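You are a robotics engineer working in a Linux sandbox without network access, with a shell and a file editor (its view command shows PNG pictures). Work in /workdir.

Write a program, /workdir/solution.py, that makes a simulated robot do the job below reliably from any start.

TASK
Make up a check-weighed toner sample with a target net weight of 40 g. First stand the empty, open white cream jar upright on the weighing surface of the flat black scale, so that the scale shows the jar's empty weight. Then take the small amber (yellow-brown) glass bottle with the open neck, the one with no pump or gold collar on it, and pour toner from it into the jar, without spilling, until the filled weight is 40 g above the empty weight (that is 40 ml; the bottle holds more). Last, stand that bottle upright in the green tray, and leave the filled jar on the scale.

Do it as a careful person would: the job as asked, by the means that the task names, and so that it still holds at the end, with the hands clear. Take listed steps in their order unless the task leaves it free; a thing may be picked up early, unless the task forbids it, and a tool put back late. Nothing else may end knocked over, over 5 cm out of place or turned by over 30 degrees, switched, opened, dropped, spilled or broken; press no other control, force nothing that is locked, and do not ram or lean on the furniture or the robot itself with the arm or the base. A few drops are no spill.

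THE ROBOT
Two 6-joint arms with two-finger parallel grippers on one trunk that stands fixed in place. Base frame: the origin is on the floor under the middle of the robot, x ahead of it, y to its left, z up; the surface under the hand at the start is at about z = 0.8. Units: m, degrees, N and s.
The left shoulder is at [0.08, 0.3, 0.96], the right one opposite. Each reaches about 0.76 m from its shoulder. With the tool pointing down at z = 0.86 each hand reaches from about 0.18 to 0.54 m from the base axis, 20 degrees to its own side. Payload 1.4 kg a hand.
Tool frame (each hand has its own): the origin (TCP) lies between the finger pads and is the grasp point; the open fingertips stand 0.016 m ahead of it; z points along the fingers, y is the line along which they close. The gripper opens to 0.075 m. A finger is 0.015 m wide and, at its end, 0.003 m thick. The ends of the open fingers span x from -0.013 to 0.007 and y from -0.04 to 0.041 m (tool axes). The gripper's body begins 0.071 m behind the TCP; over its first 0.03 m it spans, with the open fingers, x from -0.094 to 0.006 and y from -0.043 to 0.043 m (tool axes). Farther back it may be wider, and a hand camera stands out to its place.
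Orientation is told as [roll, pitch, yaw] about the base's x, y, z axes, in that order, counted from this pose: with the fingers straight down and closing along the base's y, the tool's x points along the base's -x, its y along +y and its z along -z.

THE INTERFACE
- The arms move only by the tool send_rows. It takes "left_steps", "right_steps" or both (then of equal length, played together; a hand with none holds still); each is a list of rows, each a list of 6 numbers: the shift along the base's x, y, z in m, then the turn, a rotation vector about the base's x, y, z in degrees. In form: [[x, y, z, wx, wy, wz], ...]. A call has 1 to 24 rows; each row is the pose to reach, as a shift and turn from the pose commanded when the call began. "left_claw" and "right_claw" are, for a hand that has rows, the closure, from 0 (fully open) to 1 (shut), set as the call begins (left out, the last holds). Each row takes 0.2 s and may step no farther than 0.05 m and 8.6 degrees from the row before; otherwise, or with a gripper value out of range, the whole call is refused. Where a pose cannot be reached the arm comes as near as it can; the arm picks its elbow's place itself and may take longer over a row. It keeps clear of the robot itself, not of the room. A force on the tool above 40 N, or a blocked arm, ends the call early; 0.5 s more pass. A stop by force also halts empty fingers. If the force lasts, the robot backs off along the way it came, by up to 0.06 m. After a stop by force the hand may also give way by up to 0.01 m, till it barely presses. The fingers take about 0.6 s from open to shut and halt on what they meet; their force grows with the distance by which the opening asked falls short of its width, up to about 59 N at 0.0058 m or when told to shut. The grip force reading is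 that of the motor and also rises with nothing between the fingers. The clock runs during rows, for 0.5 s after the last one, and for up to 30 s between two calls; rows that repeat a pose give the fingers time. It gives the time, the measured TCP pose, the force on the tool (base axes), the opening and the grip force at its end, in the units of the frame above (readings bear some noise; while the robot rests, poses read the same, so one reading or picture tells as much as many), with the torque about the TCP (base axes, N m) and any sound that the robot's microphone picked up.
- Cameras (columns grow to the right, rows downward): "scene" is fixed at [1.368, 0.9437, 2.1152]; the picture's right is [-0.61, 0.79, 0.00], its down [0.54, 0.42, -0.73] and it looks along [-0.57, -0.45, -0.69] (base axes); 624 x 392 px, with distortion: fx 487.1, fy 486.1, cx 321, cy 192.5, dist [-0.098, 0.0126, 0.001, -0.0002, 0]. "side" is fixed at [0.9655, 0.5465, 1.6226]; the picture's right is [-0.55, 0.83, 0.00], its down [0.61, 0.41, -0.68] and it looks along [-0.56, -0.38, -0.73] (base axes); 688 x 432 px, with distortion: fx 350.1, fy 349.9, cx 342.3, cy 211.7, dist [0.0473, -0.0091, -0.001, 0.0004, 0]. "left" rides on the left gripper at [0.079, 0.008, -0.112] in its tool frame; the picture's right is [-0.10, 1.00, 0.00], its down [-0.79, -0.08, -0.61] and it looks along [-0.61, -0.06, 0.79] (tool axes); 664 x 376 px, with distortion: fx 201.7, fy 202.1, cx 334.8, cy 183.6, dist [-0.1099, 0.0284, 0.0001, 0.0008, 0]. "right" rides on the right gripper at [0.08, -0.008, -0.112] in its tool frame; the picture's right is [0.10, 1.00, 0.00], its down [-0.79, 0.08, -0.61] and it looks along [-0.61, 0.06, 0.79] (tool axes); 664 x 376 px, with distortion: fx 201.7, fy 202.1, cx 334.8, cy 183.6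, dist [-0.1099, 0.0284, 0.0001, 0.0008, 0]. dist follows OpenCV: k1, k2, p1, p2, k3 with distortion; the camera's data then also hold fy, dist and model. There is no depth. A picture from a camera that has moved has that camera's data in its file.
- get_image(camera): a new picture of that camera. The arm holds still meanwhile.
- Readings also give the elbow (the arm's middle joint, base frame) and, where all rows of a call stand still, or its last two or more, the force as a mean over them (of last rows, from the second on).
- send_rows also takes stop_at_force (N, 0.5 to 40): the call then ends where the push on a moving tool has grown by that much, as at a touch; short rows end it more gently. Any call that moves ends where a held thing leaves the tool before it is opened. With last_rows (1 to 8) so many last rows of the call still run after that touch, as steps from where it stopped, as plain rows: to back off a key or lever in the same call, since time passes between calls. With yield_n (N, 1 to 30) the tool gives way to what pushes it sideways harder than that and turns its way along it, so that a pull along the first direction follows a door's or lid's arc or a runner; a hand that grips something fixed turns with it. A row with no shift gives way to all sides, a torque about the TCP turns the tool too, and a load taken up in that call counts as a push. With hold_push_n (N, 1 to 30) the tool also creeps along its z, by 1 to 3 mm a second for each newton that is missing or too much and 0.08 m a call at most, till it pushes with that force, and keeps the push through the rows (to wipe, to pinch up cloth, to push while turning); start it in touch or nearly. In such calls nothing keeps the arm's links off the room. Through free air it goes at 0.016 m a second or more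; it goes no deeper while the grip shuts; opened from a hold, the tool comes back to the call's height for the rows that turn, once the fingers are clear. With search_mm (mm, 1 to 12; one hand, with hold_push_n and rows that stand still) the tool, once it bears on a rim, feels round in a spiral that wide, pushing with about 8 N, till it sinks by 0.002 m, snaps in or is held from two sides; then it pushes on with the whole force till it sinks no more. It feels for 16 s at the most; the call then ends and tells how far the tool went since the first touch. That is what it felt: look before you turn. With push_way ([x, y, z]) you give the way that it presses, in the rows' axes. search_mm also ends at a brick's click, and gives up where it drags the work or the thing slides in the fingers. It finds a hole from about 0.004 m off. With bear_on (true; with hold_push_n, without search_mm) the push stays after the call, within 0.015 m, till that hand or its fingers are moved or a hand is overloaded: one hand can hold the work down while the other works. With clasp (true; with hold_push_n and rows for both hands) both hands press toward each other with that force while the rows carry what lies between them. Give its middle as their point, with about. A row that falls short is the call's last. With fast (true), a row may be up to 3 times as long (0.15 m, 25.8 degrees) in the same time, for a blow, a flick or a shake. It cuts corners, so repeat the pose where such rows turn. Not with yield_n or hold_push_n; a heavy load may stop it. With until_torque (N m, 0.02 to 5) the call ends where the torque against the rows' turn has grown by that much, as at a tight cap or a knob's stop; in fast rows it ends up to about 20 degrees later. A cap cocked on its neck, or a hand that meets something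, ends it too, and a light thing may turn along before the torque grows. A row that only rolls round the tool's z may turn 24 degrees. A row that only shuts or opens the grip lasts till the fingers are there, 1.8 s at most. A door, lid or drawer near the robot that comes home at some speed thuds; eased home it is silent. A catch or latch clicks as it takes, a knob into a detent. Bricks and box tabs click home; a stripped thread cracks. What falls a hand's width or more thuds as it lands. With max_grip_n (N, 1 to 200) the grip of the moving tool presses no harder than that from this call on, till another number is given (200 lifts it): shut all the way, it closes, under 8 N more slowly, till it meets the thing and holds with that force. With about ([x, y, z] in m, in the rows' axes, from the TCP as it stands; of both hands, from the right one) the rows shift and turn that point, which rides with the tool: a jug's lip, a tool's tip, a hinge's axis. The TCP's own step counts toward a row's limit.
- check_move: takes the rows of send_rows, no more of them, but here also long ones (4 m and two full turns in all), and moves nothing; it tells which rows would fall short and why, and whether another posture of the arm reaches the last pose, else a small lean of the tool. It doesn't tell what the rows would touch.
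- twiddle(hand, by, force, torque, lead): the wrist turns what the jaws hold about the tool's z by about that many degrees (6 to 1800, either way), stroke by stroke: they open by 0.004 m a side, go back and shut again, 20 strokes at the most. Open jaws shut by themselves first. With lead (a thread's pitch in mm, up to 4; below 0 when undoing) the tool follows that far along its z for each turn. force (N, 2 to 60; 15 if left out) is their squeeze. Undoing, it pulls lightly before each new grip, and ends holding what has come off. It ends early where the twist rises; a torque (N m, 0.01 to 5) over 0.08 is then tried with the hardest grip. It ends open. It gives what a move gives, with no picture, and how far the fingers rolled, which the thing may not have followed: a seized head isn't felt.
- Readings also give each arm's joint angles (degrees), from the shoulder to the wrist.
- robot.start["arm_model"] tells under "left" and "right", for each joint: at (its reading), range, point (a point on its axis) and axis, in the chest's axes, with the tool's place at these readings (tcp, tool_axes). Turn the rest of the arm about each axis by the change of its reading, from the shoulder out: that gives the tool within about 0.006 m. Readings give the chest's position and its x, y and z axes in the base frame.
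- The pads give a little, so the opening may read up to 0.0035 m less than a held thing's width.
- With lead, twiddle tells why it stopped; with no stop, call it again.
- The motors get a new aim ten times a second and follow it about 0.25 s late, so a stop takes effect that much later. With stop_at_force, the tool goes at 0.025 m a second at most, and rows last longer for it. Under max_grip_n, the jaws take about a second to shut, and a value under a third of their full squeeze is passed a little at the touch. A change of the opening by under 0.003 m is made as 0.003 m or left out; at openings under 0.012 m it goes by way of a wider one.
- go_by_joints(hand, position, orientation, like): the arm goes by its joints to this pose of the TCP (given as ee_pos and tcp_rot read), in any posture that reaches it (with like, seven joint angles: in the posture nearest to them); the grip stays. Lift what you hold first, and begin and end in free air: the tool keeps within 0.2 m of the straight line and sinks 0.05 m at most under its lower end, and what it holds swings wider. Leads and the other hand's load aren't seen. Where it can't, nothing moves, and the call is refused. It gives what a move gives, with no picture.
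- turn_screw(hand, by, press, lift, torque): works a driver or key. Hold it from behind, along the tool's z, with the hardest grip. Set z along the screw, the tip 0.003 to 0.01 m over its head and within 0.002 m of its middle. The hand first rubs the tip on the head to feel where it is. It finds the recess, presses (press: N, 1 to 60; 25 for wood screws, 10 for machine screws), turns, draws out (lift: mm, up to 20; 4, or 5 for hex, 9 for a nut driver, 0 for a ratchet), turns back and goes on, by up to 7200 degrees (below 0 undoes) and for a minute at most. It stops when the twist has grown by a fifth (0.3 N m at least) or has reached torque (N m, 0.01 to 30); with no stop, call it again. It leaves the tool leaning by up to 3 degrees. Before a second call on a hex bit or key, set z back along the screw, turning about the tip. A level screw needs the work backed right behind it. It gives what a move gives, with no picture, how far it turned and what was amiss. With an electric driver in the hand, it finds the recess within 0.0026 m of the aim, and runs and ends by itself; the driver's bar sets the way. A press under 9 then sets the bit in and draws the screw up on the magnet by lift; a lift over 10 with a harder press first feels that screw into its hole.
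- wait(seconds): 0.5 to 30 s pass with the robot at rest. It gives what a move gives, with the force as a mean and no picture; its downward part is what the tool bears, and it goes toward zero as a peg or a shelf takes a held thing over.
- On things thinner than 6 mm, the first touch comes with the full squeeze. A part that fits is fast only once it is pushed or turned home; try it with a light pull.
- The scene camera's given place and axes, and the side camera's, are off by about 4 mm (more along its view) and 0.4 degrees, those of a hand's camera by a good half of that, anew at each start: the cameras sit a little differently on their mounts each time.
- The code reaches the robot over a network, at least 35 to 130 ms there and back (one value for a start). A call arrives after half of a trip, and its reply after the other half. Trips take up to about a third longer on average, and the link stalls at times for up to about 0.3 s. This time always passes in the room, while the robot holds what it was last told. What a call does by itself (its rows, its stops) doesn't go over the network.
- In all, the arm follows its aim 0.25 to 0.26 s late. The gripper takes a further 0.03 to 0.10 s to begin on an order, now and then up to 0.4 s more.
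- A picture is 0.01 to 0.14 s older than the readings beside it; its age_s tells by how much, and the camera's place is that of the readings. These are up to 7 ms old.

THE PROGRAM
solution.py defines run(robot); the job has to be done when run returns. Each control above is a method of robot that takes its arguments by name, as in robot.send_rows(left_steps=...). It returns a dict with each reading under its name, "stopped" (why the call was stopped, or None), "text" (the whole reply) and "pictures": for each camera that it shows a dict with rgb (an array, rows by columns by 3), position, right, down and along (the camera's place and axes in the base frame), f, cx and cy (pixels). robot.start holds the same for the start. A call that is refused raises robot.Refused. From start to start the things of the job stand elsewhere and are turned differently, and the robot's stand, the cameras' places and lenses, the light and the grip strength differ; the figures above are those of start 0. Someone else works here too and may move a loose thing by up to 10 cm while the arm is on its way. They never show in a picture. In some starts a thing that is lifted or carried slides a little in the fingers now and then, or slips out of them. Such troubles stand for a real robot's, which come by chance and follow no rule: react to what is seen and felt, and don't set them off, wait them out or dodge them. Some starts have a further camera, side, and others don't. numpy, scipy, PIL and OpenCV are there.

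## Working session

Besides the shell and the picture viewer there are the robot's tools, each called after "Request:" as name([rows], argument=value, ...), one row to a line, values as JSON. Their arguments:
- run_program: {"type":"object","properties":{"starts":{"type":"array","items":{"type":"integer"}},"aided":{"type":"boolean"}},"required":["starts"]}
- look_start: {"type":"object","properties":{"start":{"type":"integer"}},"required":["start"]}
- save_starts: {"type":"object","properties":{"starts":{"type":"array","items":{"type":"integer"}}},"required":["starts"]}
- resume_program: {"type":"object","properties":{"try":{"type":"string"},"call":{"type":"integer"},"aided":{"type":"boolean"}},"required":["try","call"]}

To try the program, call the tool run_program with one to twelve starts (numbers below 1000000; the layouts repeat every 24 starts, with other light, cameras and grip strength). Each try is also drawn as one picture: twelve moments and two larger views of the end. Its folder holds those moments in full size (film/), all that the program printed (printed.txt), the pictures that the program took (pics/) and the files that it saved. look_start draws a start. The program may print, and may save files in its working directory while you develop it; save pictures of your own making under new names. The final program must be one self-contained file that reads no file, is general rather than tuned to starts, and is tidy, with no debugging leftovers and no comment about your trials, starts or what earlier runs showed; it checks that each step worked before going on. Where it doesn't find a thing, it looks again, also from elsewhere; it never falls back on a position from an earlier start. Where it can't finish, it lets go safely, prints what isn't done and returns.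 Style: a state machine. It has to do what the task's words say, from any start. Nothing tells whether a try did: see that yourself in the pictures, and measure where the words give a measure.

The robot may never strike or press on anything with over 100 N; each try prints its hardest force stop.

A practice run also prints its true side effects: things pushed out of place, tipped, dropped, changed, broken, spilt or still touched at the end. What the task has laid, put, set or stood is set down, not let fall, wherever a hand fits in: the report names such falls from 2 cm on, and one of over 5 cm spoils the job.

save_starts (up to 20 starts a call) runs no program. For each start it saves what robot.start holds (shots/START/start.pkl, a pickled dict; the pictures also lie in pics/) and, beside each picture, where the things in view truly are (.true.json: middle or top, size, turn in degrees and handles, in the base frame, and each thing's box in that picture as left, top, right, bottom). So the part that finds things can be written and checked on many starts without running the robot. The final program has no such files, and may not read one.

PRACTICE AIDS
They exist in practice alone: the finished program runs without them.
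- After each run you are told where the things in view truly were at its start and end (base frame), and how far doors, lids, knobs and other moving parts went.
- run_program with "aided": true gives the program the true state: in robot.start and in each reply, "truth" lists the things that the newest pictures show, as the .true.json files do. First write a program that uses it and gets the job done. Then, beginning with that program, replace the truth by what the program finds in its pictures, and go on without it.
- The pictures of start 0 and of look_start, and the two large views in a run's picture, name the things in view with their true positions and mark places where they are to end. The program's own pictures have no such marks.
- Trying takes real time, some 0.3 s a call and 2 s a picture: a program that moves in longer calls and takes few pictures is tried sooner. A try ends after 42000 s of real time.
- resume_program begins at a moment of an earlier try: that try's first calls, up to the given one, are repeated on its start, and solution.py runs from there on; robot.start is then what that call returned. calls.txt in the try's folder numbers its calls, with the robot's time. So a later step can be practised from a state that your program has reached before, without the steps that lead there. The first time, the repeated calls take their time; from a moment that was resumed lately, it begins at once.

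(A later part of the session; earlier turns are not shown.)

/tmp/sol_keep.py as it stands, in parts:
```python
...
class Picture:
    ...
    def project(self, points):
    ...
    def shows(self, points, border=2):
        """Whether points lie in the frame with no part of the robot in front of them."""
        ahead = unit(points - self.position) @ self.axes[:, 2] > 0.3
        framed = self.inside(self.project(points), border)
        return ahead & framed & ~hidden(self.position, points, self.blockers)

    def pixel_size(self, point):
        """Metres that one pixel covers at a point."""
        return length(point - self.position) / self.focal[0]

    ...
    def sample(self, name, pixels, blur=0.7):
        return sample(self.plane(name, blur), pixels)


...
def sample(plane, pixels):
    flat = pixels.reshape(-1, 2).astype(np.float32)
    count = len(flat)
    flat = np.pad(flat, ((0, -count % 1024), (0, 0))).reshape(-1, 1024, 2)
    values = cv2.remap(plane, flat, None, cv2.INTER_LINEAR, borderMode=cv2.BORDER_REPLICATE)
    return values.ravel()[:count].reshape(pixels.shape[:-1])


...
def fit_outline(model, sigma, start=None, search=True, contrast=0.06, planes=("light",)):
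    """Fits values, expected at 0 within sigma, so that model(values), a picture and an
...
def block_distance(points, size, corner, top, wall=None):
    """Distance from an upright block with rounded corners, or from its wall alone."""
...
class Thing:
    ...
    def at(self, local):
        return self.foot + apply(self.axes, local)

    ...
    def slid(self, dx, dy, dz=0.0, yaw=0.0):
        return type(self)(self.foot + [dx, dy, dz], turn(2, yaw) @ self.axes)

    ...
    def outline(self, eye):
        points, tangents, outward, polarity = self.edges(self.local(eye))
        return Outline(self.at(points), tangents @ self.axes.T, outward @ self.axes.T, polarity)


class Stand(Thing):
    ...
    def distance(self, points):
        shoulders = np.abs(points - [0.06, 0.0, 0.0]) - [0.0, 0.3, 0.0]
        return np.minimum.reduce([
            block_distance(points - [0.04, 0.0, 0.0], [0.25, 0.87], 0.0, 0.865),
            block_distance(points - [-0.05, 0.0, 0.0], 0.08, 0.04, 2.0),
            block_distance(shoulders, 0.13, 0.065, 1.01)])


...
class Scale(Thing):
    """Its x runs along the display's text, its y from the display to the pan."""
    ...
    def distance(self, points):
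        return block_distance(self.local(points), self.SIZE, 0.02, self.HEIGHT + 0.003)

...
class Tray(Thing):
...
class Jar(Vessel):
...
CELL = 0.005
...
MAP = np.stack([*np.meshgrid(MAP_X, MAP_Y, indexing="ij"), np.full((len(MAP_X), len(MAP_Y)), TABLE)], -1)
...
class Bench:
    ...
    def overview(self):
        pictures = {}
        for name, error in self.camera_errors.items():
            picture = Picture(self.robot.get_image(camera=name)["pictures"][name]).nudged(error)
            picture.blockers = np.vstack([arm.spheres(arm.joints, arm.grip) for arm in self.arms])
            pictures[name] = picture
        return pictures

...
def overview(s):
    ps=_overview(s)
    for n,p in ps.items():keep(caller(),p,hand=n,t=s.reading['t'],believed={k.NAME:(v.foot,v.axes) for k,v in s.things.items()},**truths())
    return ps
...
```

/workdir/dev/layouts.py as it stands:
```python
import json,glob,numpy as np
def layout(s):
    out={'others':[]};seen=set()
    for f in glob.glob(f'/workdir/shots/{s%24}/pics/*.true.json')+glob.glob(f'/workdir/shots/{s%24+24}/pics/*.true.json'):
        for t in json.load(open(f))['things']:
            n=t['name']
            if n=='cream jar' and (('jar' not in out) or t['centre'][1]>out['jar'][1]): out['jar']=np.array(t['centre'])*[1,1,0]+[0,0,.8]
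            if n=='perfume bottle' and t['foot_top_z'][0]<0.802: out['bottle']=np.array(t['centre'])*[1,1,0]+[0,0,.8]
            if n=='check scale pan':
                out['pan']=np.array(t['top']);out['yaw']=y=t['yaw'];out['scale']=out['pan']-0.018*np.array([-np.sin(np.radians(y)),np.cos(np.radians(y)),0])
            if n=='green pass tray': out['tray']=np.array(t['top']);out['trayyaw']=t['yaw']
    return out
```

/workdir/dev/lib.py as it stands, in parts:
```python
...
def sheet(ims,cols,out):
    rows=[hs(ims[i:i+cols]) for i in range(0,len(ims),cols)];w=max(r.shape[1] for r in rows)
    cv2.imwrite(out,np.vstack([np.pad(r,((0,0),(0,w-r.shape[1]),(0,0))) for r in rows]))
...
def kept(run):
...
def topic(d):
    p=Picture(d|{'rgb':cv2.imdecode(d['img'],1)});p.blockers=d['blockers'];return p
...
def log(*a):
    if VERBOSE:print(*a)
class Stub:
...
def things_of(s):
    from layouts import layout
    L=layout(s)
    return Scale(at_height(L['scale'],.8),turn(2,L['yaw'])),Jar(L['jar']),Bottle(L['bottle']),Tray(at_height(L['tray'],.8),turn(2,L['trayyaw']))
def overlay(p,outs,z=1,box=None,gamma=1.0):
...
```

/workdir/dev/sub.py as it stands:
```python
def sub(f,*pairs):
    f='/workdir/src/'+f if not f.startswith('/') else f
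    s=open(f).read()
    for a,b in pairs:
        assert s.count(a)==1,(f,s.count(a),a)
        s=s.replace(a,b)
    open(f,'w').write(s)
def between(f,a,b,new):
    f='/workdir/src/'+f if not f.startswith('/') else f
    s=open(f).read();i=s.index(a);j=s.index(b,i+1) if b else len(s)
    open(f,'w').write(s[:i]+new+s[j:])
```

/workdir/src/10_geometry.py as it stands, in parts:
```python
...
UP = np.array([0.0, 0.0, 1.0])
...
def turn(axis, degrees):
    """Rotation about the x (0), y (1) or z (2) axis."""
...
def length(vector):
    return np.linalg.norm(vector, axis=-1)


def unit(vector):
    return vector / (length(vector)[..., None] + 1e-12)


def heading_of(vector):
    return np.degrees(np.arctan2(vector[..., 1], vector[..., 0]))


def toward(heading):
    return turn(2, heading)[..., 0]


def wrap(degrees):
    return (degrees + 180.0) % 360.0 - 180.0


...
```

View /workdir/view/a.png

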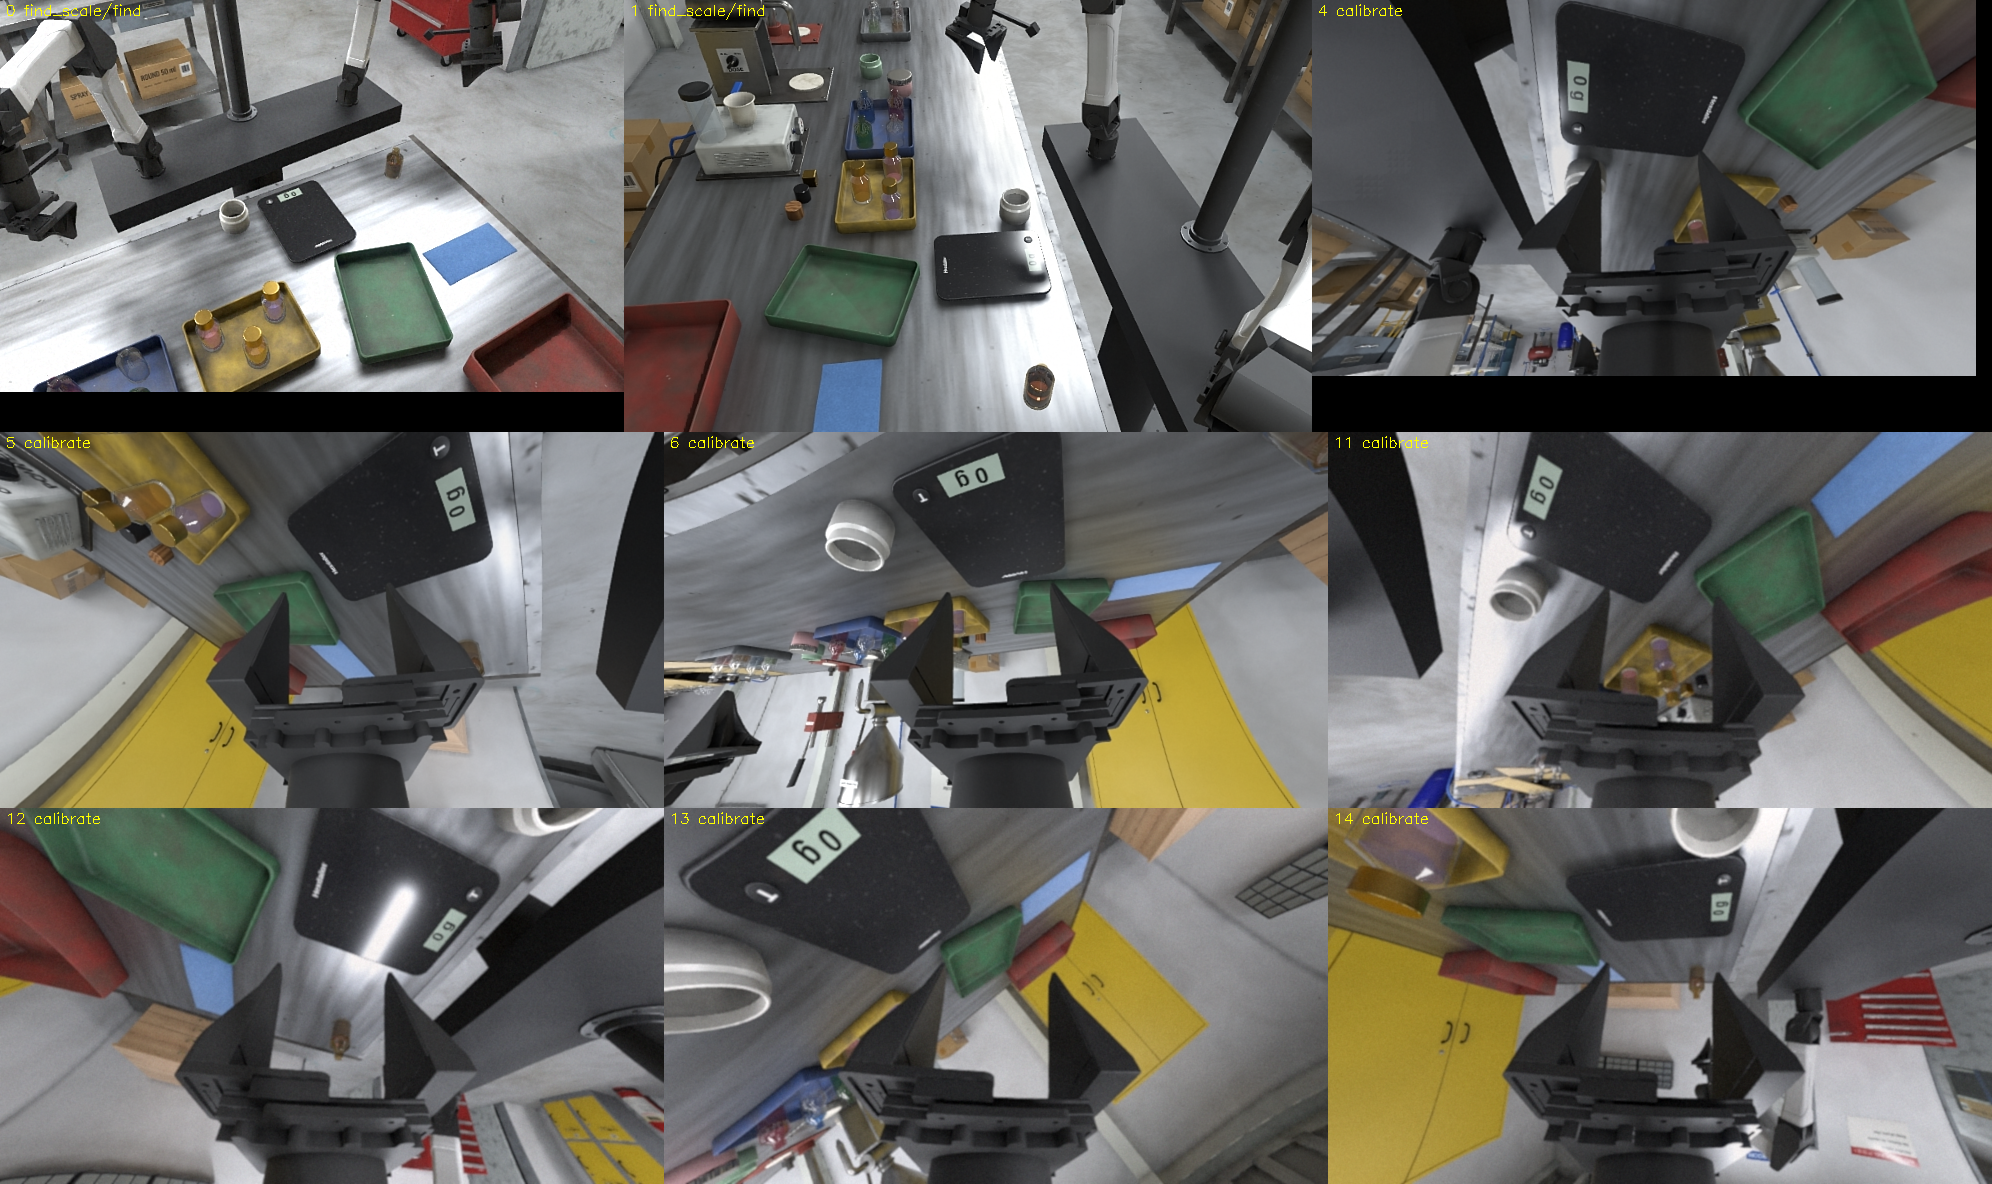

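```bash
cd /workdir/dev && cat > ../src/60_finding.py <<'EOF'
# ----------------------------------------------------------------------------
# Finding things in pictures
# ----------------------------------------------------------------------------

YAWS = np.arange(0.0, 360.0, 5.0)
KERNEL = CELL * np.stack([*np.mgrid[-40:41, -40:41], np.zeros((81, 81))], -1)


def refit(picture, thing, spread=0.007):
    """The thing moved onto its edges in a picture, or None where it is not seen there."""
    def model(values):
        return picture, thing.slid(*values).outline(picture.position)

    fit = fit_outline(model, [spread, spread, 0.003, 200 * spread], planes=thing.PLANES)
    log('  refit', thing.NAME, round(fit.support, 2), round(fit.visible, 2), (fit.values * [1e3, 1e3, 1e3, 1]).round(1))  #DEV
    return thing.slid(*fit.values) if fit.visible > 0.35 and fit.support > 0.6 else None


def laid_flat(picture, name, points):
    """One of a picture's planes laid over the map, and where the picture shows the map."""
    return picture.sample(name, picture.project(points), 1.0), picture.shows(points).astype(np.float32)


def correlate(plane, kernel):
    return cv2.filter2D(plane, -1, kernel.astype(np.float32), borderType=cv2.BORDER_CONSTANT)


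def scale_evidence(picture, ground):
    """A dark slab of the scale's size, with a light window in it."""
    light, shown = laid_flat(picture, "light", ground + Scale.HEIGHT * UP)
    slope = np.array(np.gradient(cv2.GaussianBlur(light, (0, 0), 0.8)))
    planes = [*(shown * slope / (np.hypot(*slope) + 0.015)), shown]
    layers = []
    for yaw in YAWS:
        edges = Scale(np.zeros(3), turn(2, yaw)).outline(UP)
        kernel, cells = np.zeros(KERNEL.shape), np.round(edges.points / CELL).astype(int) + len(KERNEL) // 2
        np.add.at(kernel, (cells[:, 0], cells[:, 1]), edges.polarity[:, None] * edges.outward - 0.3 * UP)
        layers.append(sum(correlate(plane, kernel[..., i]) for i, plane in enumerate(planes)) / len(cells))
    return np.array(layers)


def tray_evidence(picture, ground):
    """A green patch of the tray's size."""
    green, shown = laid_flat(picture, "green", ground + Tray.HEIGHT / 2 * UP)
    plane = shown * (np.clip(green / 0.08 - 0.7, 0.0, 1.0) - 0.5)
    layers = []
    for yaw in YAWS[:len(YAWS) // 2]:
        outside = block_distance(KERNEL @ turn(2, yaw), Tray.SIZE, 0.016, 1.0)
        kernel = np.clip(0.5 - outside / 0.06, 0.0, 1.0)
        layers.append(correlate(plane, kernel / kernel.sum()))
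    return np.array(layers)


EOF
cat > fd.py <<'EOF'
from lib import *
from layouts import layout
def start_pics(n):
    st=Stub(n);b=Bench(st);return b,b.overview()
def run_pics(run,pat=''):
    import re
    for i,d in enumerate(kept(run)):
        if 'true' in d and re.search(pat,d['tag']):yield i,d,topic(d)
KINDS={k.NAME:k for k in(Scale,Tray,Jar,Bottle)}
def judge(E,thing,r=.03):
    near=length(MAP[...,:2]-thing.foot[:2])<r;M=E.max(0);far=length(MAP[...,:2]-thing.foot[:2])>2.5*r
    i=np.unravel_index(np.where(near,M,-9).argmax(),M.shape);j=np.unravel_index(np.where(far,M,-9).argmax(),M.shape)
    return M[i],M[j],(MAP[i]-thing.foot)[:2]*1e3,YAWS[E[:,i[0],i[1]].argmax()]-heading_of(thing.axes[:,0]),MAP[j][:2]
EOF
cat > f2.py <<'EOF'
from fd import *
import time
for n in range(40):
    b,P=start_pics(n);sc,jar,bo,tr=things_of(n);s=f'{n:2d}'
    for name,p in P.items():
        t=time.time();a=judge(scale_evidence(p,MAP),sc);c=judge(tray_evidence(p,MAP),tr,.06)
        s+=f' | {name[:2]} S {a[0]:.2f}/{a[1]:.2f} {length(a[2]):2.0f}mm {wrap(a[3]):3.0f} T {c[0]:.2f}/{c[1]:.2f} {length(c[2]):2.0f}mm {wrap(2*c[3])/2:3.0f}'
    print(s)
print(time.time()-t)
EOF
python f2.py
```

```text
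 0 | sc S 0.33/0.16 22mm -180 T 0.26/0.00 19mm   0 | si S 0.30/0.20  8mm -175 T 0.34/0.00  8mm   0
 1 | sc S 0.35/0.17  4mm  -2 T 0.39/0.00  7mm  -1 | si S 0.40/0.17 14mm   3 T 0.39/0.00  8mm  -1
 2 | sc S 0.34/0.20 10mm   1 T 0.40/0.00  5mm   1 | si S 0.32/0.15  5mm  -4 T 0.34/0.03 10mm   1
 3 | sc S 0.39/0.13  2mm   2 T 0.37/0.00  6mm  -1 | si S 0.25/0.15  5mm -178 T 0.41/0.00 11mm  -1
 4 | sc S 0.51/0.16  6mm   1 T 0.35/0.00 11mm   0 | si S 0.38/0.15  6mm   1 T 0.38/0.00  7mm   0
 5 | sc S 0.38/0.16  5mm  -4 T 0.35/0.09  9mm   2 | si S 0.37/0.16 10mm   1 T 0.34/0.00  7mm   2
 6 | sc S 0.34/0.15 12mm  -4 T 0.35/0.11  9mm   0 | si S 0.37/0.11  1mm   1 T 0.41/0.00  4mm   0
 7 | sc S 0.46/0.16 11mm   5 T 0.42/0.00 14mm  -2 | si S 0.36/0.22  6mm   0 T 0.36/0.03 11mm   3
 8 | sc S 0.39/0.21 22mm  -2 T 0.34/0.00 21mm   0 | si S 0.15/0.23 29mm -87 T 0.42/0.00 16mm   0
 9 | sc S 0.21/0.14 13mm -179 T 0.41/0.00 17mm   0 | si S 0.21/0.18  8mm   6 T 0.39/0.00  1mm   0
10 | sc S 0.30/0.16  9mm   0 T 0.39/0.00 11mm   1 | si S 0.36/0.15  8mm   0 T 0.38/0.00 12mm   1
11 | sc S 0.44/0.17  5mm   2 T 0.38/0.00  9mm  -2 | si S 0.48/0.26  9mm  -3 T 0.37/0.00  9mm  -2
12 | sc S 0.34/0.16  6mm   1 T 0.38/0.00  2mm   0 | si S 0.36/0.17  6mm  -4 T 0.39/0.05  8mm   0
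13 | sc S 0.16/0.17 29mm -90 T 0.42/0.00 11mm  -2 | si S 0.47/0.17  4mm   0 T 0.36/0.09  1mm  -2
14 | sc S 0.46/0.12  8mm  -2 T 0.41/0.00  7mm   3 | si S 0.52/0.14  3mm   3 T 0.37/0.00  7mm   3
15 | sc S 0.37/0.13  9mm  -2 T 0.39/0.00 11mm   0 | si S 0.41/0.17 11mm  -2 T 0.40/0.00  7mm   0
16 | sc S 0.47/0.15 10mm   1 T 0.44/0.00 10mm   1 | si S 0.48/0.12 14mm   1 T 0.43/0.00 18mm   1
17 | sc S 0.50/0.13 13mm   0 T 0.38/0.06  6mm  -1 | si S 0.27/0.20  5mm   0 T 0.40/0.00  9mm  -1
18 | sc S 0.52/0.21  4mm   2 T 0.36/0.00  5mm  -1 | si S 0.48/0.15  1mm   2 T 0.35/0.00  5mm  -1
19 | sc S 0.25/0.16  4mm  -5 T 0.42/0.00 14mm   1 | si S 0.50/0.13  5mm   0 T 0.41/0.00  3mm   1
20 | sc S 0.36/0.13  4mm  -2 T 0.40/0.06  2mm   1 | si S 0.37/0.16  7mm   3 T 0.30/0.00  6mm   1
21 | sc S 0.29/0.14 13mm 178 T 0.39/0.00 10mm  -2 | si S 0.31/0.17 22mm  -2 T 0.41/0.00 20mm  -2
22 | sc S 0.23/0.16  8mm 174 T 0.40/0.00 21mm  -1 | si S 0.22/0.13  3mm 179 T 0.43/0.07  5mm  -1
23 | sc S 0.31/0.17 24mm -179 T 0.31/0.00 25mm   2 | si S 0.35/0.14  5mm   1 T 0.38/0.07  6mm   2
24 | sc S 0.47/0.16  3mm   0 T 0.35/0.00  5mm   0 | si S 0.19/0.13  4mm   0 T 0.42/0.00  5mm   0
25 | sc S 0.33/0.16 12mm -177 T 0.39/0.00 17mm  -1 | si S 0.36/0.22  8mm   3 T 0.37/0.00 13mm  -1
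26 | sc S 0.26/0.16  5mm   1 T 0.41/0.00 10mm   1 | si S 0.37/0.16  7mm   1 T 0.35/0.02  9mm   1
27 | sc S 0.19/0.15 15mm -178 T 0.36/0.00  3mm  -1 | si S 0.35/0.13 10mm   2 T 0.37/0.00  9mm  -1
28 | sc S 0.49/0.19  6mm   1 T 0.35/0.00  5mm   0 | si S 0.30/0.18  6mm   1 T 0.38/0.00 14mm   0
29 | sc S 0.17/0.20 25mm -174 T 0.37/0.00  9mm   2 | si S 0.31/0.16 11mm -179 T 0.41/0.00  3mm   2
30 | sc S 0.40/0.21 12mm  -4 T 0.37/0.04  4mm   0 | si S 0.51/0.17  7mm   1 T 0.42/0.00  2mm   0
31 | sc S 0.47/0.14  8mm   5 T 0.39/0.00 16mm  -2 | si S 0.46/0.23  8mm   0 T 0.35/0.10  0mm  -2
32 | sc S 0.38/0.19 21mm  -2 T 0.38/0.00 21mm   0 | si S 0.35/0.16  6mm  -2 T 0.39/-0.01  3mm   0
33 | sc S 0.32/0.17 11mm   6 T 0.33/0.00 15mm   0 | si S 0.38/0.17 12mm   1 T 0.37/0.06  4mm  -5
34 | sc S 0.50/0.19 18mm   0 T 0.38/0.00 16mm   1 | si S 0.51/0.12  4mm   0 T 0.42/0.00  4mm   1
35 | sc S 0.43/0.15 12mm   2 T 0.38/0.00 10mm  -2 | si S 0.50/0.17  7mm   2 T 0.37/0.00  4mm  -2
36 | sc S 0.27/0.18 15mm -179 T 0.40/0.00 11mm   0 | si S 0.29/0.18 12mm  -4 T 0.41/0.00 14mm   0
37 | sc S 0.24/0.12  3mm -180 T 0.43/0.02  4mm  -2 | si S 0.50/0.17  3mm   0 T 0.37/0.00  6mm  -2
38 | sc S 0.30/0.17  7mm 178 T 0.41/0.00 16mm  -2 | si S 0.44/0.24  4mm   3 T 0.35/0.03  5mm   3
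39 | sc S 0.48/0.15 12mm  -2 T 0.33/0.00  7mm   0 | si S 0.47/0.11  3mm   3 T 0.37/0.00  4mm   0
0.5841317176818848
```

```bash
cd /workdir/dev && python - <<'EOF'
from sub import *
sub('60_finding.py',("YAWS = np.arange(0.0, 360.0, 5.0)","YAWS = np.arange(-180.0, 0.0, 5.0)"),("YAWS[:len(YAWS) // 2]","YAWS"))
between('60_finding.py','def scale_evidence','def tray_evidence','''def scale_evidence(picture, ground):
    """A dark, colourless slab of the scale's size, with a light window toward the robot."""
    top = ground + 0.8 * Scale.HEIGHT * UP
    (light, shown), (vivid, _) = laid_flat(picture, "light", top), laid_flat(picture, "vivid", top)
    slope = np.array(np.gradient(cv2.GaussianBlur(light, (0, 0), 1.0)))
    dark = np.clip((0.85 - light) / 0.15, 0.0, 1.0) * (vivid < 0.3)
    planes = shown * np.array([*(slope / (np.hypot(*slope) + 0.012)), 0.25 * dark - 0.5])
    layers = []
    for yaw in YAWS:
        scale = Scale(np.zeros(3), turn(2, yaw))
        edges, inside = scale.outline(UP), scale.distance(KERNEL) < 0
        kernel = inside[..., None] / inside.sum() * UP
        x, y, _ = np.round(edges.points / CELL).astype(int).T + len(KERNEL) // 2
        np.add.at(kernel, (x, y), edges.polarity[:, None] * edges.outward / len(x))
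        layers.append(sum(correlate(plane, kernel[..., i]) for i, plane in enumerate(planes)))
    return np.array(layers)


''')
EOF
cat > f2.py <<'EOF'
from fd import *
for n in range(40):
    b,P=start_pics(n);sc,jar,bo,tr=things_of(n);s=f'{n:2d}'
    for name,p in P.items():
        a=judge(scale_evidence(p,MAP),sc)
        s+=f' {name[:2]} {a[0]:.2f}/{a[1]:.2f} {length(a[2]):2.0f}mm {wrap(a[3]):3.0f}'
    print(s,end='\n' if n%2 else '  ||  ')
EOF
python f2.py
```

```text
 0 sc 0.23/0.15 23mm   0 si 0.20/0.16 12mm   5  ||   1 sc 0.38/0.15  8mm  -2 si 0.28/0.20  7mm   3
 2 sc 0.36/0.19  5mm   1 si 0.35/0.18  5mm   1  ||   3 sc 0.28/0.17  2mm   2 si 0.22/0.15  8mm   2
 4 sc 0.54/0.14  7mm   1 si 0.23/0.16  6mm   1  ||   5 sc 0.44/0.17  7mm   1 si 0.40/0.15 10mm   1
 6 sc 0.18/0.17 12mm  -4 si 0.36/0.13  6mm   1  ||   7 sc 0.50/0.14 10mm   0 si 0.40/0.18 11mm   0
 8 sc 0.40/0.22 27mm  -2 si 0.12/0.14 29mm -87  ||   9 sc 0.05/0.17 13mm   6 si 0.08/0.18  8mm   6
10 sc 0.17/0.17  4mm   0 si 0.26/0.17 12mm   5  ||  11 sc 0.32/0.16  2mm   2 si 0.55/0.15  9mm  -3
12 sc 0.37/0.14  1mm   1 si 0.30/0.10  6mm  -4  ||  13 sc 0.15/0.14 14mm  -5 si 0.45/0.20  4mm   0
14 sc 0.46/0.12  7mm  -2 si 0.55/0.15  8mm  -2  ||  15 sc 0.40/0.18 12mm  -2 si 0.29/0.17  4mm  -2
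16 sc 0.52/0.11 10mm   1 si 0.52/0.14 14mm  -4  ||  17 sc 0.37/0.14 12mm   0 si 0.26/0.14  9mm   0
18 sc 0.57/0.16  7mm   2 si 0.47/0.17  1mm   2  ||  19 sc 0.07/0.17  4mm  -5 si 0.51/0.09  1mm   0
20 sc 0.38/0.16  2mm  -2 si 0.32/0.14  6mm   3  ||  21 sc 0.15/0.11 28mm  -7 si 0.23/0.19 27mm  -7
22 sc 0.06/0.11 14mm  -6 si 0.15/0.13  3mm  -1  ||  23 sc 0.21/0.19 24mm   1 si 0.39/0.18  9mm   1
24 sc 0.46/0.11  3mm   0 si 0.22/0.18  9mm   5  ||  25 sc 0.31/0.23  5mm   3 si 0.39/0.22  3mm   3
26 sc 0.19/0.16  7mm   1 si 0.41/0.16  5mm   1  ||  27 sc -0.10/0.18 10mm   2 si 0.38/0.14  6mm   2
28 sc 0.51/0.13  1mm  -4 si 0.34/0.14  6mm   6  ||  29 sc 0.08/0.15 25mm   6 si 0.07/0.14 25mm  -4
30 sc 0.20/0.21 12mm  -4 si 0.55/0.16  4mm   1  ||  31 sc 0.47/0.19  8mm   5 si 0.42/0.16  5mm   0
32 sc 0.41/0.15 24mm  -2 si 0.38/0.20  4mm  -2  ||  33 sc 0.22/0.18  8mm   6 si 0.40/0.16  7mm   1
34 sc 0.53/0.11 21mm   0 si 0.55/0.19  4mm   0  ||  35 sc 0.40/0.16 10mm   2 si 0.52/0.17  7mm   2
36 sc 0.21/0.16 26mm   6 si 0.30/0.14  6mm  -4  ||  37 sc 0.06/0.10 30mm -40 si 0.51/0.17  3mm   0
38 sc 0.29/0.13  7mm   3 si 0.44/0.17  4mm   3  ||  39 sc 0.50/0.13  8mm  -2 si 0.47/0.14  3mm   3
```

```bash
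cd /workdir/dev && cat > f3.py <<'EOF'
from fd import *
ims=[]
for n in (9,22,27,29,21,8):
    b,P=start_pics(n);sc,*_=things_of(n)
    for name,p in P.items():
        ims.append(overlay(p,[sc.outline(p.position).points[::3]],2,(p.project(sc.foot),150,120)))
sheet(ims,4,'../view/a.png')
EOF
python f3.py
```

```text
(no output)
```

View /workdir/view/a.png

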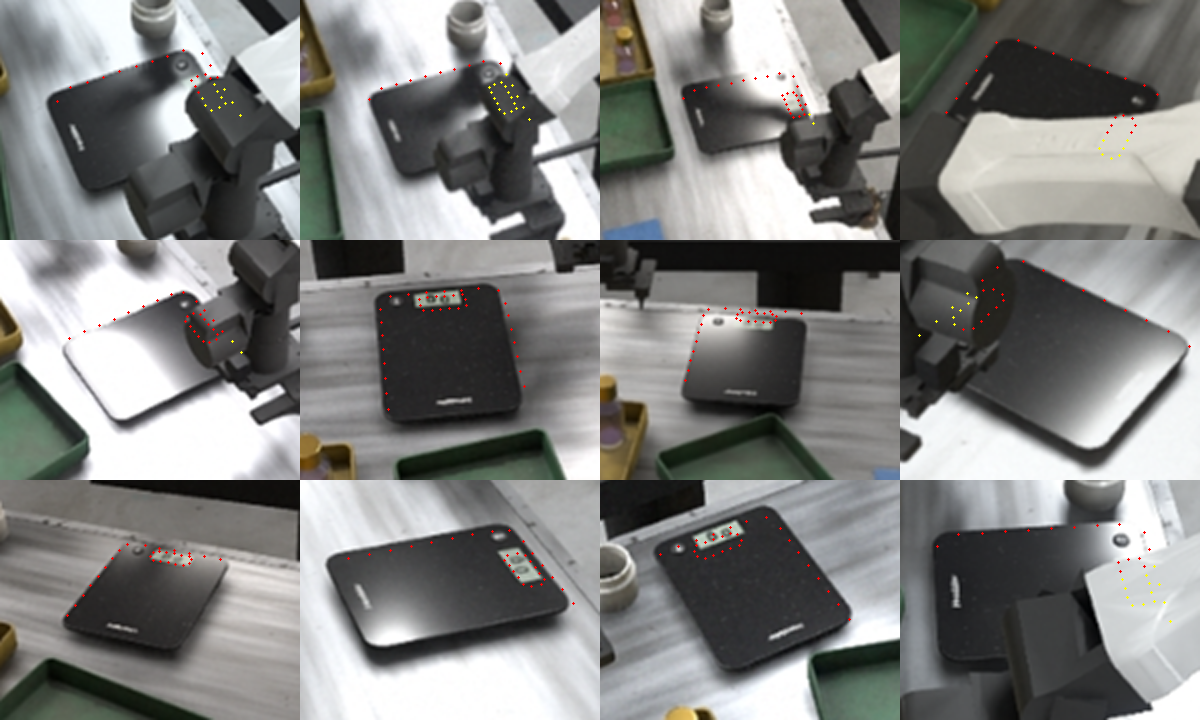

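```bash
cd /workdir/dev && python - <<'EOF'
from sub import *
between('60_finding.py','def scale_evidence','def tray_evidence','''def scale_evidence(picture, ground):
    """The edges of a dark slab of the scale's size, with a light window toward the robot."""
    light, shown = laid_flat(picture, "light", ground + 0.8 * Scale.HEIGHT * UP)
    slope = np.array(np.gradient(cv2.GaussianBlur(light, (0, 0), 1.0)))
    planes = [*(shown * slope / (np.hypot(*slope) + 0.012)), shown]
    layers = []
    for yaw in YAWS:
        edges, kernel = Scale(np.zeros(3), turn(2, yaw)).outline(UP), np.zeros(KERNEL.shape)
        x, y, _ = np.round(edges.points / CELL).astype(int).T + len(KERNEL) // 2
        np.add.at(kernel, (x, y), (edges.polarity[:, None] * edges.outward - 0.4 * UP) / len(x))
        layers.append(sum(correlate(plane, kernel[..., i]) for i, plane in enumerate(planes)))
    return np.array(layers)


''')
EOF
cat > f4.py <<'EOF'
from fd import *
kind=KINDS[sys.argv[1]];ims=[]
for run in sys.argv[3:]:
    for i,d,p in run_pics(run,sys.argv[2]):
        if kind.NAME not in d['true']:continue
        th=kind(*d['true'][kind.NAME]);c=th.foot+th.HEIGHT/2*UP
        if not p.shows(c[None])[0] or length(c-p.position)>.35 or any(h[1]==kind.NAME for h in d.get('held',[])):continue
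        s=int(.125/p.pixel_size(c));im=overlay(p,[th.outline(p.position).points],200/s,(p.project(c),s,s));cv2.putText(im,f'{run[-2:]} {i}',(2,12),0,.4,(0,255,255));ims.append(im[:199,:199])
print(len(ims));sheet(ims[:32],8,'../view/a.png')
EOF
python f4.py bottle 'find|track|calib' 011_start1 011_start8 011_start21
```

```text
29
```

View /workdir/view/a.png

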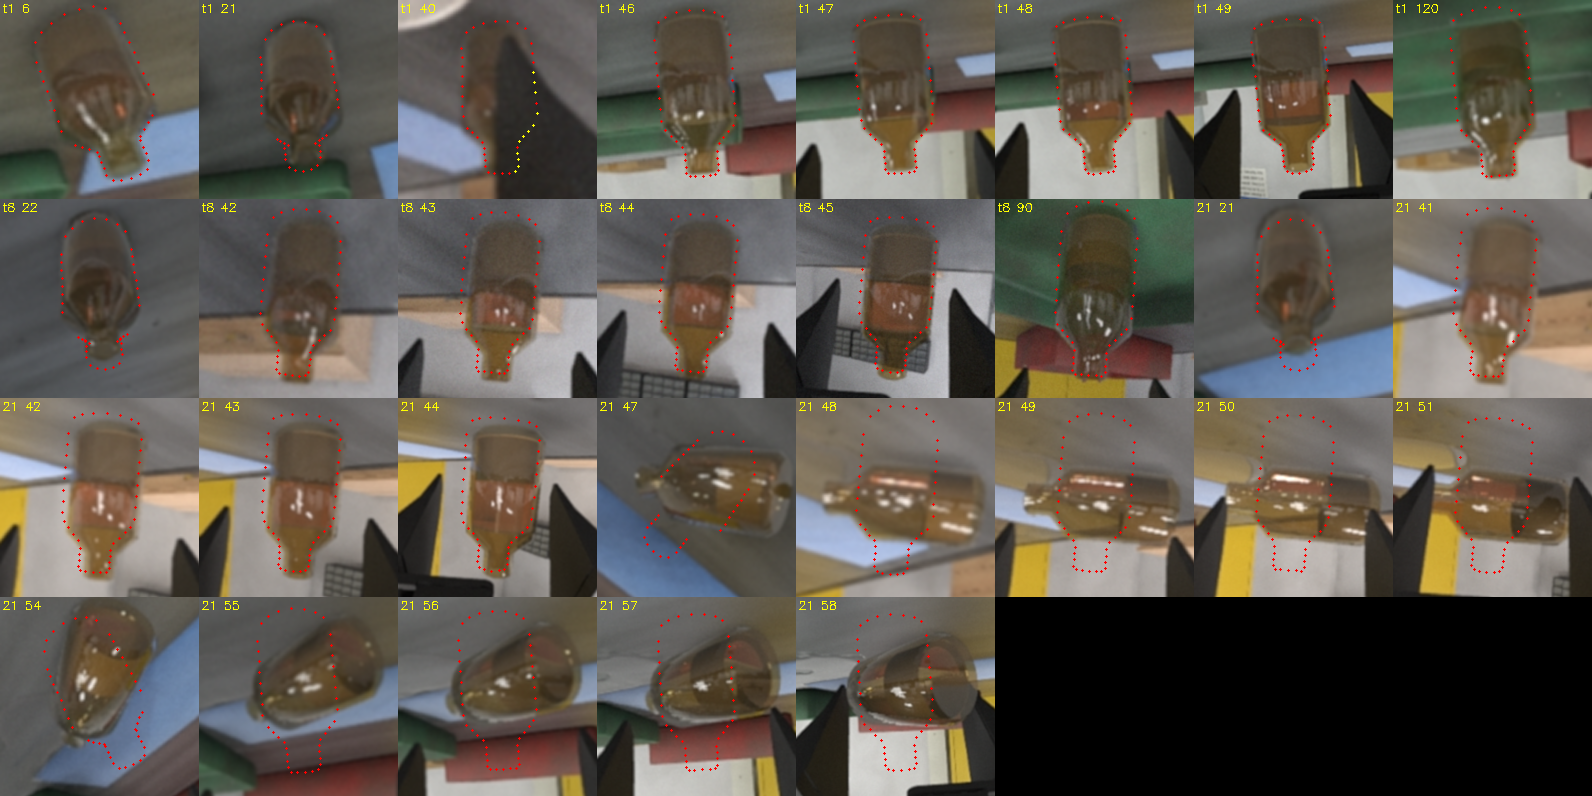

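```bash
cd /workdir/dev && python f4.py jar 'find|track' 011_start1 011_start8 011_start21 && cat > f5.py <<'EOF'
from fd import *
ims=[]
for n in range(0,16):
    b,P=start_pics(n);sc,jar,*_=things_of(n)
    for name,p in P.items():
        c=jar.foot+.028*UP;s=int(.14/p.pixel_size(c));ims.append(overlay(p,[],100/s,(p.project(c),s,s))[:99,:99])
sheet(ims,16,'../view/b.png');a=cv2.imread('../view/a.png');b=cv2.imread('../view/b.png');sheet([a,b],1,'../view/a.png')
EOF
python f5.py
```

```text
27
```

View /workdir/view/a.png

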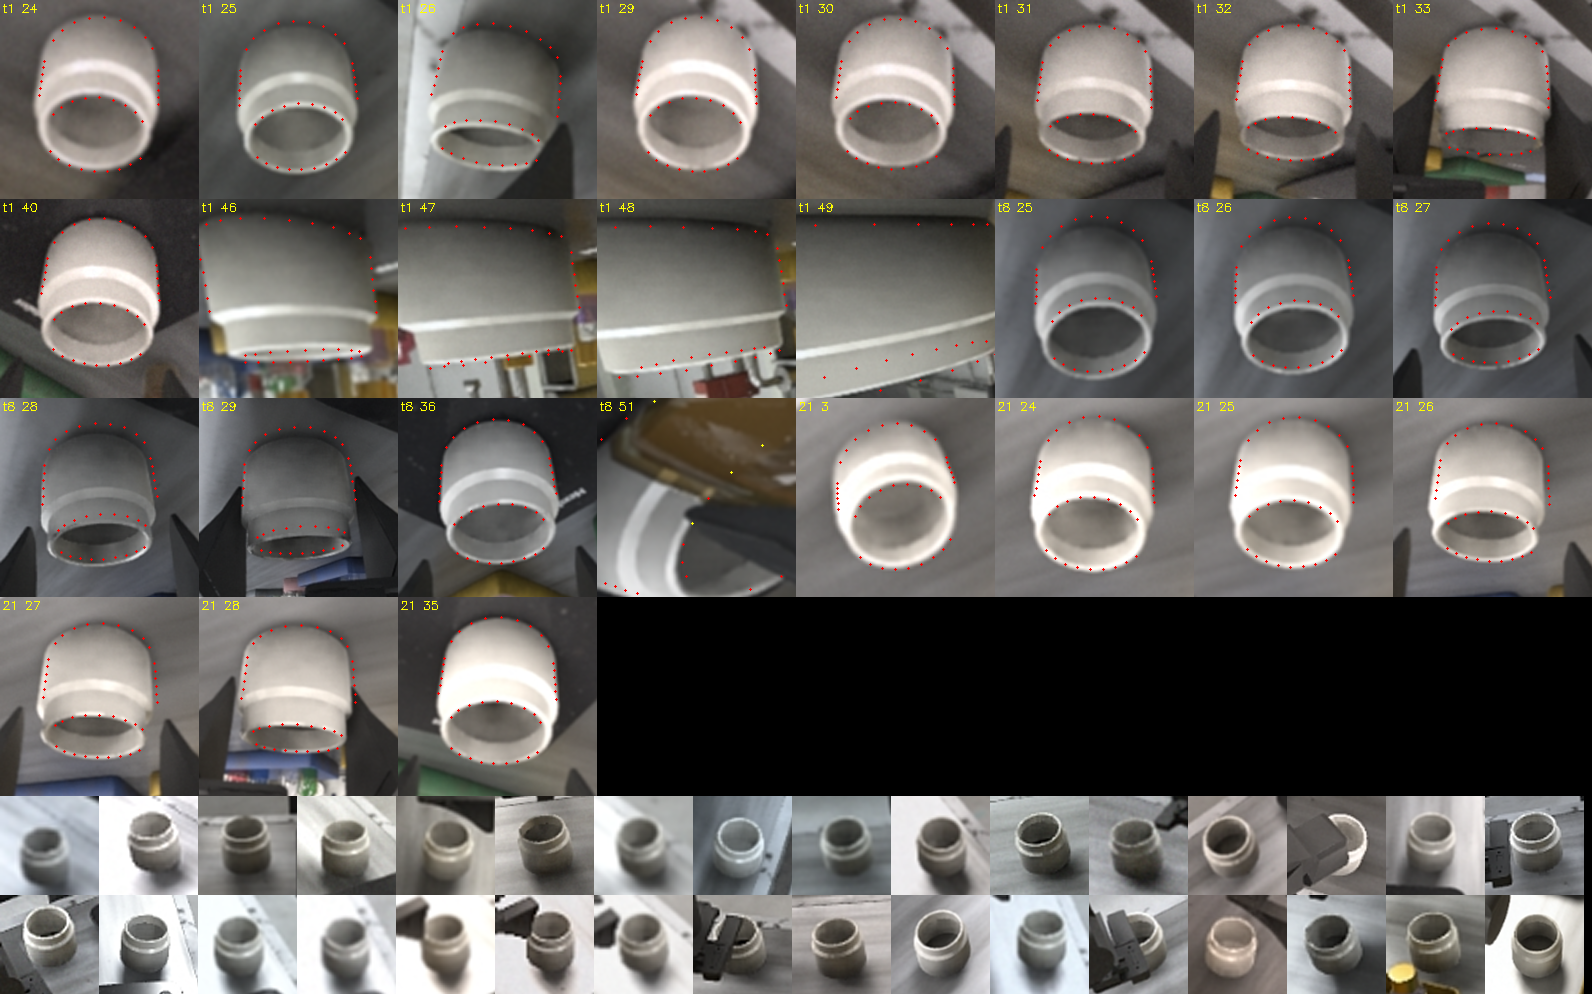

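```bash
cd /workdir/dev && cat >> ../src/60_finding.py <<'EOF'
def jar_evidence(picture, ground):
    """A light, colourless rim round a darker mouth."""
    top = ground + Jar.HEIGHT * UP
    ways = toward(np.arange(0, 360, 20))[:, None, None]
    mouth, rim, beyond = [picture.project(top + radius * ways) for radius in (0.021, 0.0285, 0.037)]
    light = picture.sample("light", rim, 1.0)
    inner = np.tanh((light - picture.sample("light", mouth, 1.0)) / 0.04)
    outer = np.tanh((light - picture.sample("light", beyond, 1.0)) / 0.04)
    tint = picture.sample("vivid", rim, 1.0) + 3 * np.maximum(picture.sample("green", rim, 1.0), 0.0)
    jar_evidence.parts = inner.mean(0), outer.mean(0), tint.mean(0), light.mean(0), light.std(0), picture.shows(top)  #DEV
    return ((inner + 0.3 * outer - tint).mean(0) - 0.4)[None] * picture.shows(top)


def bottle_evidence(picture, ground):
    """An amber body and neck, with less amber on both sides of them."""
    aside, score = unit(np.cross(UP, picture.position - ground)), 0.0
    parts = []  #DEV
    for height, radius in ((0.012, 0.032), (0.03, 0.032), (0.05, 0.032), (0.075, 0.024)):
        left, middle, right = [picture.sample("amber", picture.project(ground + height * UP + side * aside), 1.4)
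                               for side in (-radius, 0.0, radius)]
        score += np.tanh((middle - np.maximum(np.maximum(left, right), 0.0)) / 0.2) / 4
    return (score - 0.4)[None] * picture.shows(ground + 0.03 * UP)


EOF
cat > f6.py <<'EOF'
from fd import *
import time
from scipy.ndimage import maximum_filter
REACH=np.minimum(*[length(MAP[...,:2]-[.06,y]) for y in(.3,-.3)])<.78
def rank(E,th,r=.03):
    M=np.where(REACH,E.max(0),-9);d=length(MAP[...,:2]-th.foot[:2]);t=M[d<r].max();pk=(M==maximum_filter(M,13))&(d>.05)
    j=np.unravel_index(np.where(pk,M,-9).argmax(),M.shape)
    return t,M[j],int((pk&(M>max(t,0.01))).sum()),MAP[j][:2]
if __name__=='__main__':
  for n in range(40):
    b,P=start_pics(n);sc,jar,bo,tr=things_of(n);s=f'{n:2d}'
    for f,th in((jar_evidence,jar),(bottle_evidence,bo)):
        s+=' |'
        for name,p in P.items():
            t=time.time();a=rank(f(p,MAP),th);v=p.shows(th.at(th.SPHERES[:,:3])).mean()
            s+=f' {a[0]:5.2f}/{a[1]:.2f} r{a[2]:<2d}' if v>.9 else '       -       '
    print(s)
  print(time.time()-t)
EOF
python f6.py
```

```text
 0 |  0.41/0.39 r0   0.47/0.41 r0  |  0.45/0.51 r2   0.48/0.58 r4 
 1 |  0.60/0.32 r0   0.41/0.42 r1  |  0.51/0.59 r3   0.49/0.58 r2 
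 2 |  0.58/0.26 r0   0.49/0.35 r0  |       -         0.54/0.58 r1 
 3 |  0.46/0.37 r0   0.73/0.36 r0  |  0.52/0.57 r2   0.42/0.39 r0 
 4 |  0.54/0.39 r0   0.47/0.37 r0  |  0.48/0.60 r5        -       
 5 |  0.52/0.33 r0   0.59/0.32 r0  |  0.47/0.57 r2   0.48/0.59 r2 
 6 |  0.69/0.27 r0   0.25/0.42 r2  |  0.51/0.31 r0   0.44/0.14 r0 
 7 |  0.52/0.30 r0   0.74/0.44 r0  |       -         0.53/0.58 r2 
 8 |  0.61/0.41 r0   0.42/0.28 r0  |  0.52/0.54 r1        -       
 9 |  0.37/0.35 r0   0.40/0.35 r0  |  0.55/0.59 r1   0.51/0.59 r3 
10 |  0.46/0.40 r0   0.34/0.41 r2  |  0.52/0.59 r3   0.53/0.59 r3 
11 |  0.43/0.37 r0        -        |  0.48/0.59 r4   0.49/0.59 r3 
12 |  0.50/0.34 r0   0.66/0.27 r0  |  0.52/0.58 r2   0.54/0.26 r0 
13 |  0.38/0.45 r1        -        |  0.55/0.59 r1   0.54/0.51 r0 
14 |  0.67/0.29 r0   0.43/0.36 r0  |  0.45/0.45 r0   0.54/0.57 r2 
15 |  0.52/0.37 r0   0.43/0.35 r0  |  0.52/0.59 r2   0.58/0.60 r1 
16 |  0.81/0.33 r0   0.67/0.38 r0  |  0.53/0.15 r0   0.51/0.21 r0 
17 |  0.62/0.53 r0   0.71/0.42 r0  |  0.46/0.44 r0   0.47/0.59 r4 
18 |  0.60/0.38 r0   0.40/0.37 r0  |  0.51/0.60 r3   0.37/0.59 r4 
19 |  0.64/0.34 r0   0.78/0.29 r0  |  0.58/-0.00 r0   0.51/0.07 r0 
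20 |  0.68/0.28 r0   0.48/0.25 r0  |       -              -       
21 |  0.52/0.30 r0   0.40/0.40 r1  |  0.53/0.59 r2   0.57/0.55 r0 
22 |  0.37/0.34 r0   0.68/0.50 r0  |       -         0.50/0.45 r0 
23 |  0.34/0.36 r1   0.61/0.43 r0  |  0.48/0.59 r2   0.53/0.56 r2 
24 |  0.46/0.37 r0   0.67/0.39 r0  |  0.42/0.59 r4   0.52/0.52 r1 
25 |  0.53/0.31 r0   0.48/0.35 r0  |  0.48/0.59 r2   0.47/0.59 r2 
26 |  0.35/0.34 r0   0.48/0.32 r0  |  0.56/0.59 r1   0.52/0.57 r2 
27 |  0.46/0.35 r0   0.57/0.38 r0  |  0.53/0.58 r2   0.53/0.58 r1 
28 |  0.58/0.41 r0   0.66/0.33 r0  |  0.50/0.60 r4   0.52/0.59 r2 
29 |  0.38/0.28 r0   0.70/0.30 r0  |  0.50/0.58 r2   0.53/0.50 r0 
30 |  0.62/0.42 r0   0.84/0.28 r0  |  0.48/0.32 r0   0.48/0.43 r0 
31 |  0.43/0.36 r0   0.74/0.49 r0  |  0.47/0.59 r3   0.57/0.51 r0 
32 |  0.66/0.40 r0   0.64/0.41 r0  |  0.53/0.58 r2        -       
33 |  0.42/0.38 r0   0.68/0.43 r0  |  0.50/0.58 r3   0.52/0.56 r1 
34 |       -         0.70/0.32 r0  |  0.43/0.58 r4        -       
35 |  0.54/0.38 r0   0.54/0.38 r0  |  0.48/0.59 r3   0.51/0.55 r2 
36 |  0.43/0.32 r0   0.74/0.34 r0  |  0.53/0.58 r2   0.55/0.53 r0 
37 |       -              -        |  0.52/0.58 r2   0.53/0.54 r2 
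38 |  0.65/0.35 r0   0.55/0.32 r0  |  0.46/0.40 r0   0.44/0.53 r2 
39 |  0.52/0.40 r0   0.50/0.30 r0  |  0.51/0.54 r1   0.45/0.59 r2 
0.0648202896118164
```

```bash
cd /workdir/dev && cat > f7.py <<'EOF'
from f6 import *
np.set_printoptions(precision=2)
T=[];F=[]
def feats(p,g):
    aside=unit(np.cross(UP,p.position-g))
    return np.array([[p.sample(nm,p.project(g+h*UP+s*r*aside),1.4) for h,r in((0.012,0.032),(0.03,0.032),(0.05,0.032),(0.075,0.024))] for nm,s in(('amber',0),('amber',-1),('amber',1),('green',0))])
for n in range(40):
    b,P=start_pics(n);sc,jar,bo,tr=things_of(n)
    for name,p in P.items():
        M=np.where(REACH,bottle_evidence(p,MAP)[0],-9);d=length(MAP[...,:2]-bo.foot[:2]);pk=(M==maximum_filter(M,13))&(M>.3)
        for g,dd in zip(MAP[pk],d[pk]):(T if dd<.035 else F).append(feats(p,g))
for A in(T,F):
    A=np.array(A);print(len(A))
    for nm,v in(('body',A[:,0,:3].mean(1)),('neck',A[:,0,3]),('max',A[:,0].max(1)),('sides',A[:,1:3].mean((1,2))),('sidemax',A[:,1:3].max((1,2))),('hue',-A[:,3,:3].mean(1)/A[:,0,:3].mean(1))):print('  ',nm,np.percentile(v,[0,5,25,50,75,95,100]))
EOF
python f7.py
```

```text
75
   body [0.24 0.27 0.32 0.34 0.38 0.47 0.56]
   neck [0.13 0.19 0.24 0.29 0.36 0.48 0.51]
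   max [0.27 0.31 0.38 0.41 0.5  0.6  0.65]
   sides [-0.03 -0.02 -0.01 -0.01 -0.    0.02  0.12]
   sidemax [-0.02 -0.01 -0.    0.01  0.02  0.08  0.23]
   hue [0.44 0.45 0.5  0.54 0.6  0.66 0.72]
300
   body [0.17 0.22 0.49 0.61 0.88 0.98 1.05]
   neck [-0.02  0.    0.26  0.48  0.75  1.04  1.34]
   max [0.2  0.26 0.61 0.74 1.   1.16 1.37]
   sides [-0.29 -0.2  -0.    0.06  0.36  0.56  0.63]
   sidemax [-0.24 -0.03  0.02  0.24  0.55  0.78  0.92]
   hue [0.26 0.29 0.31 0.36 0.42 1.49 1.82]
```

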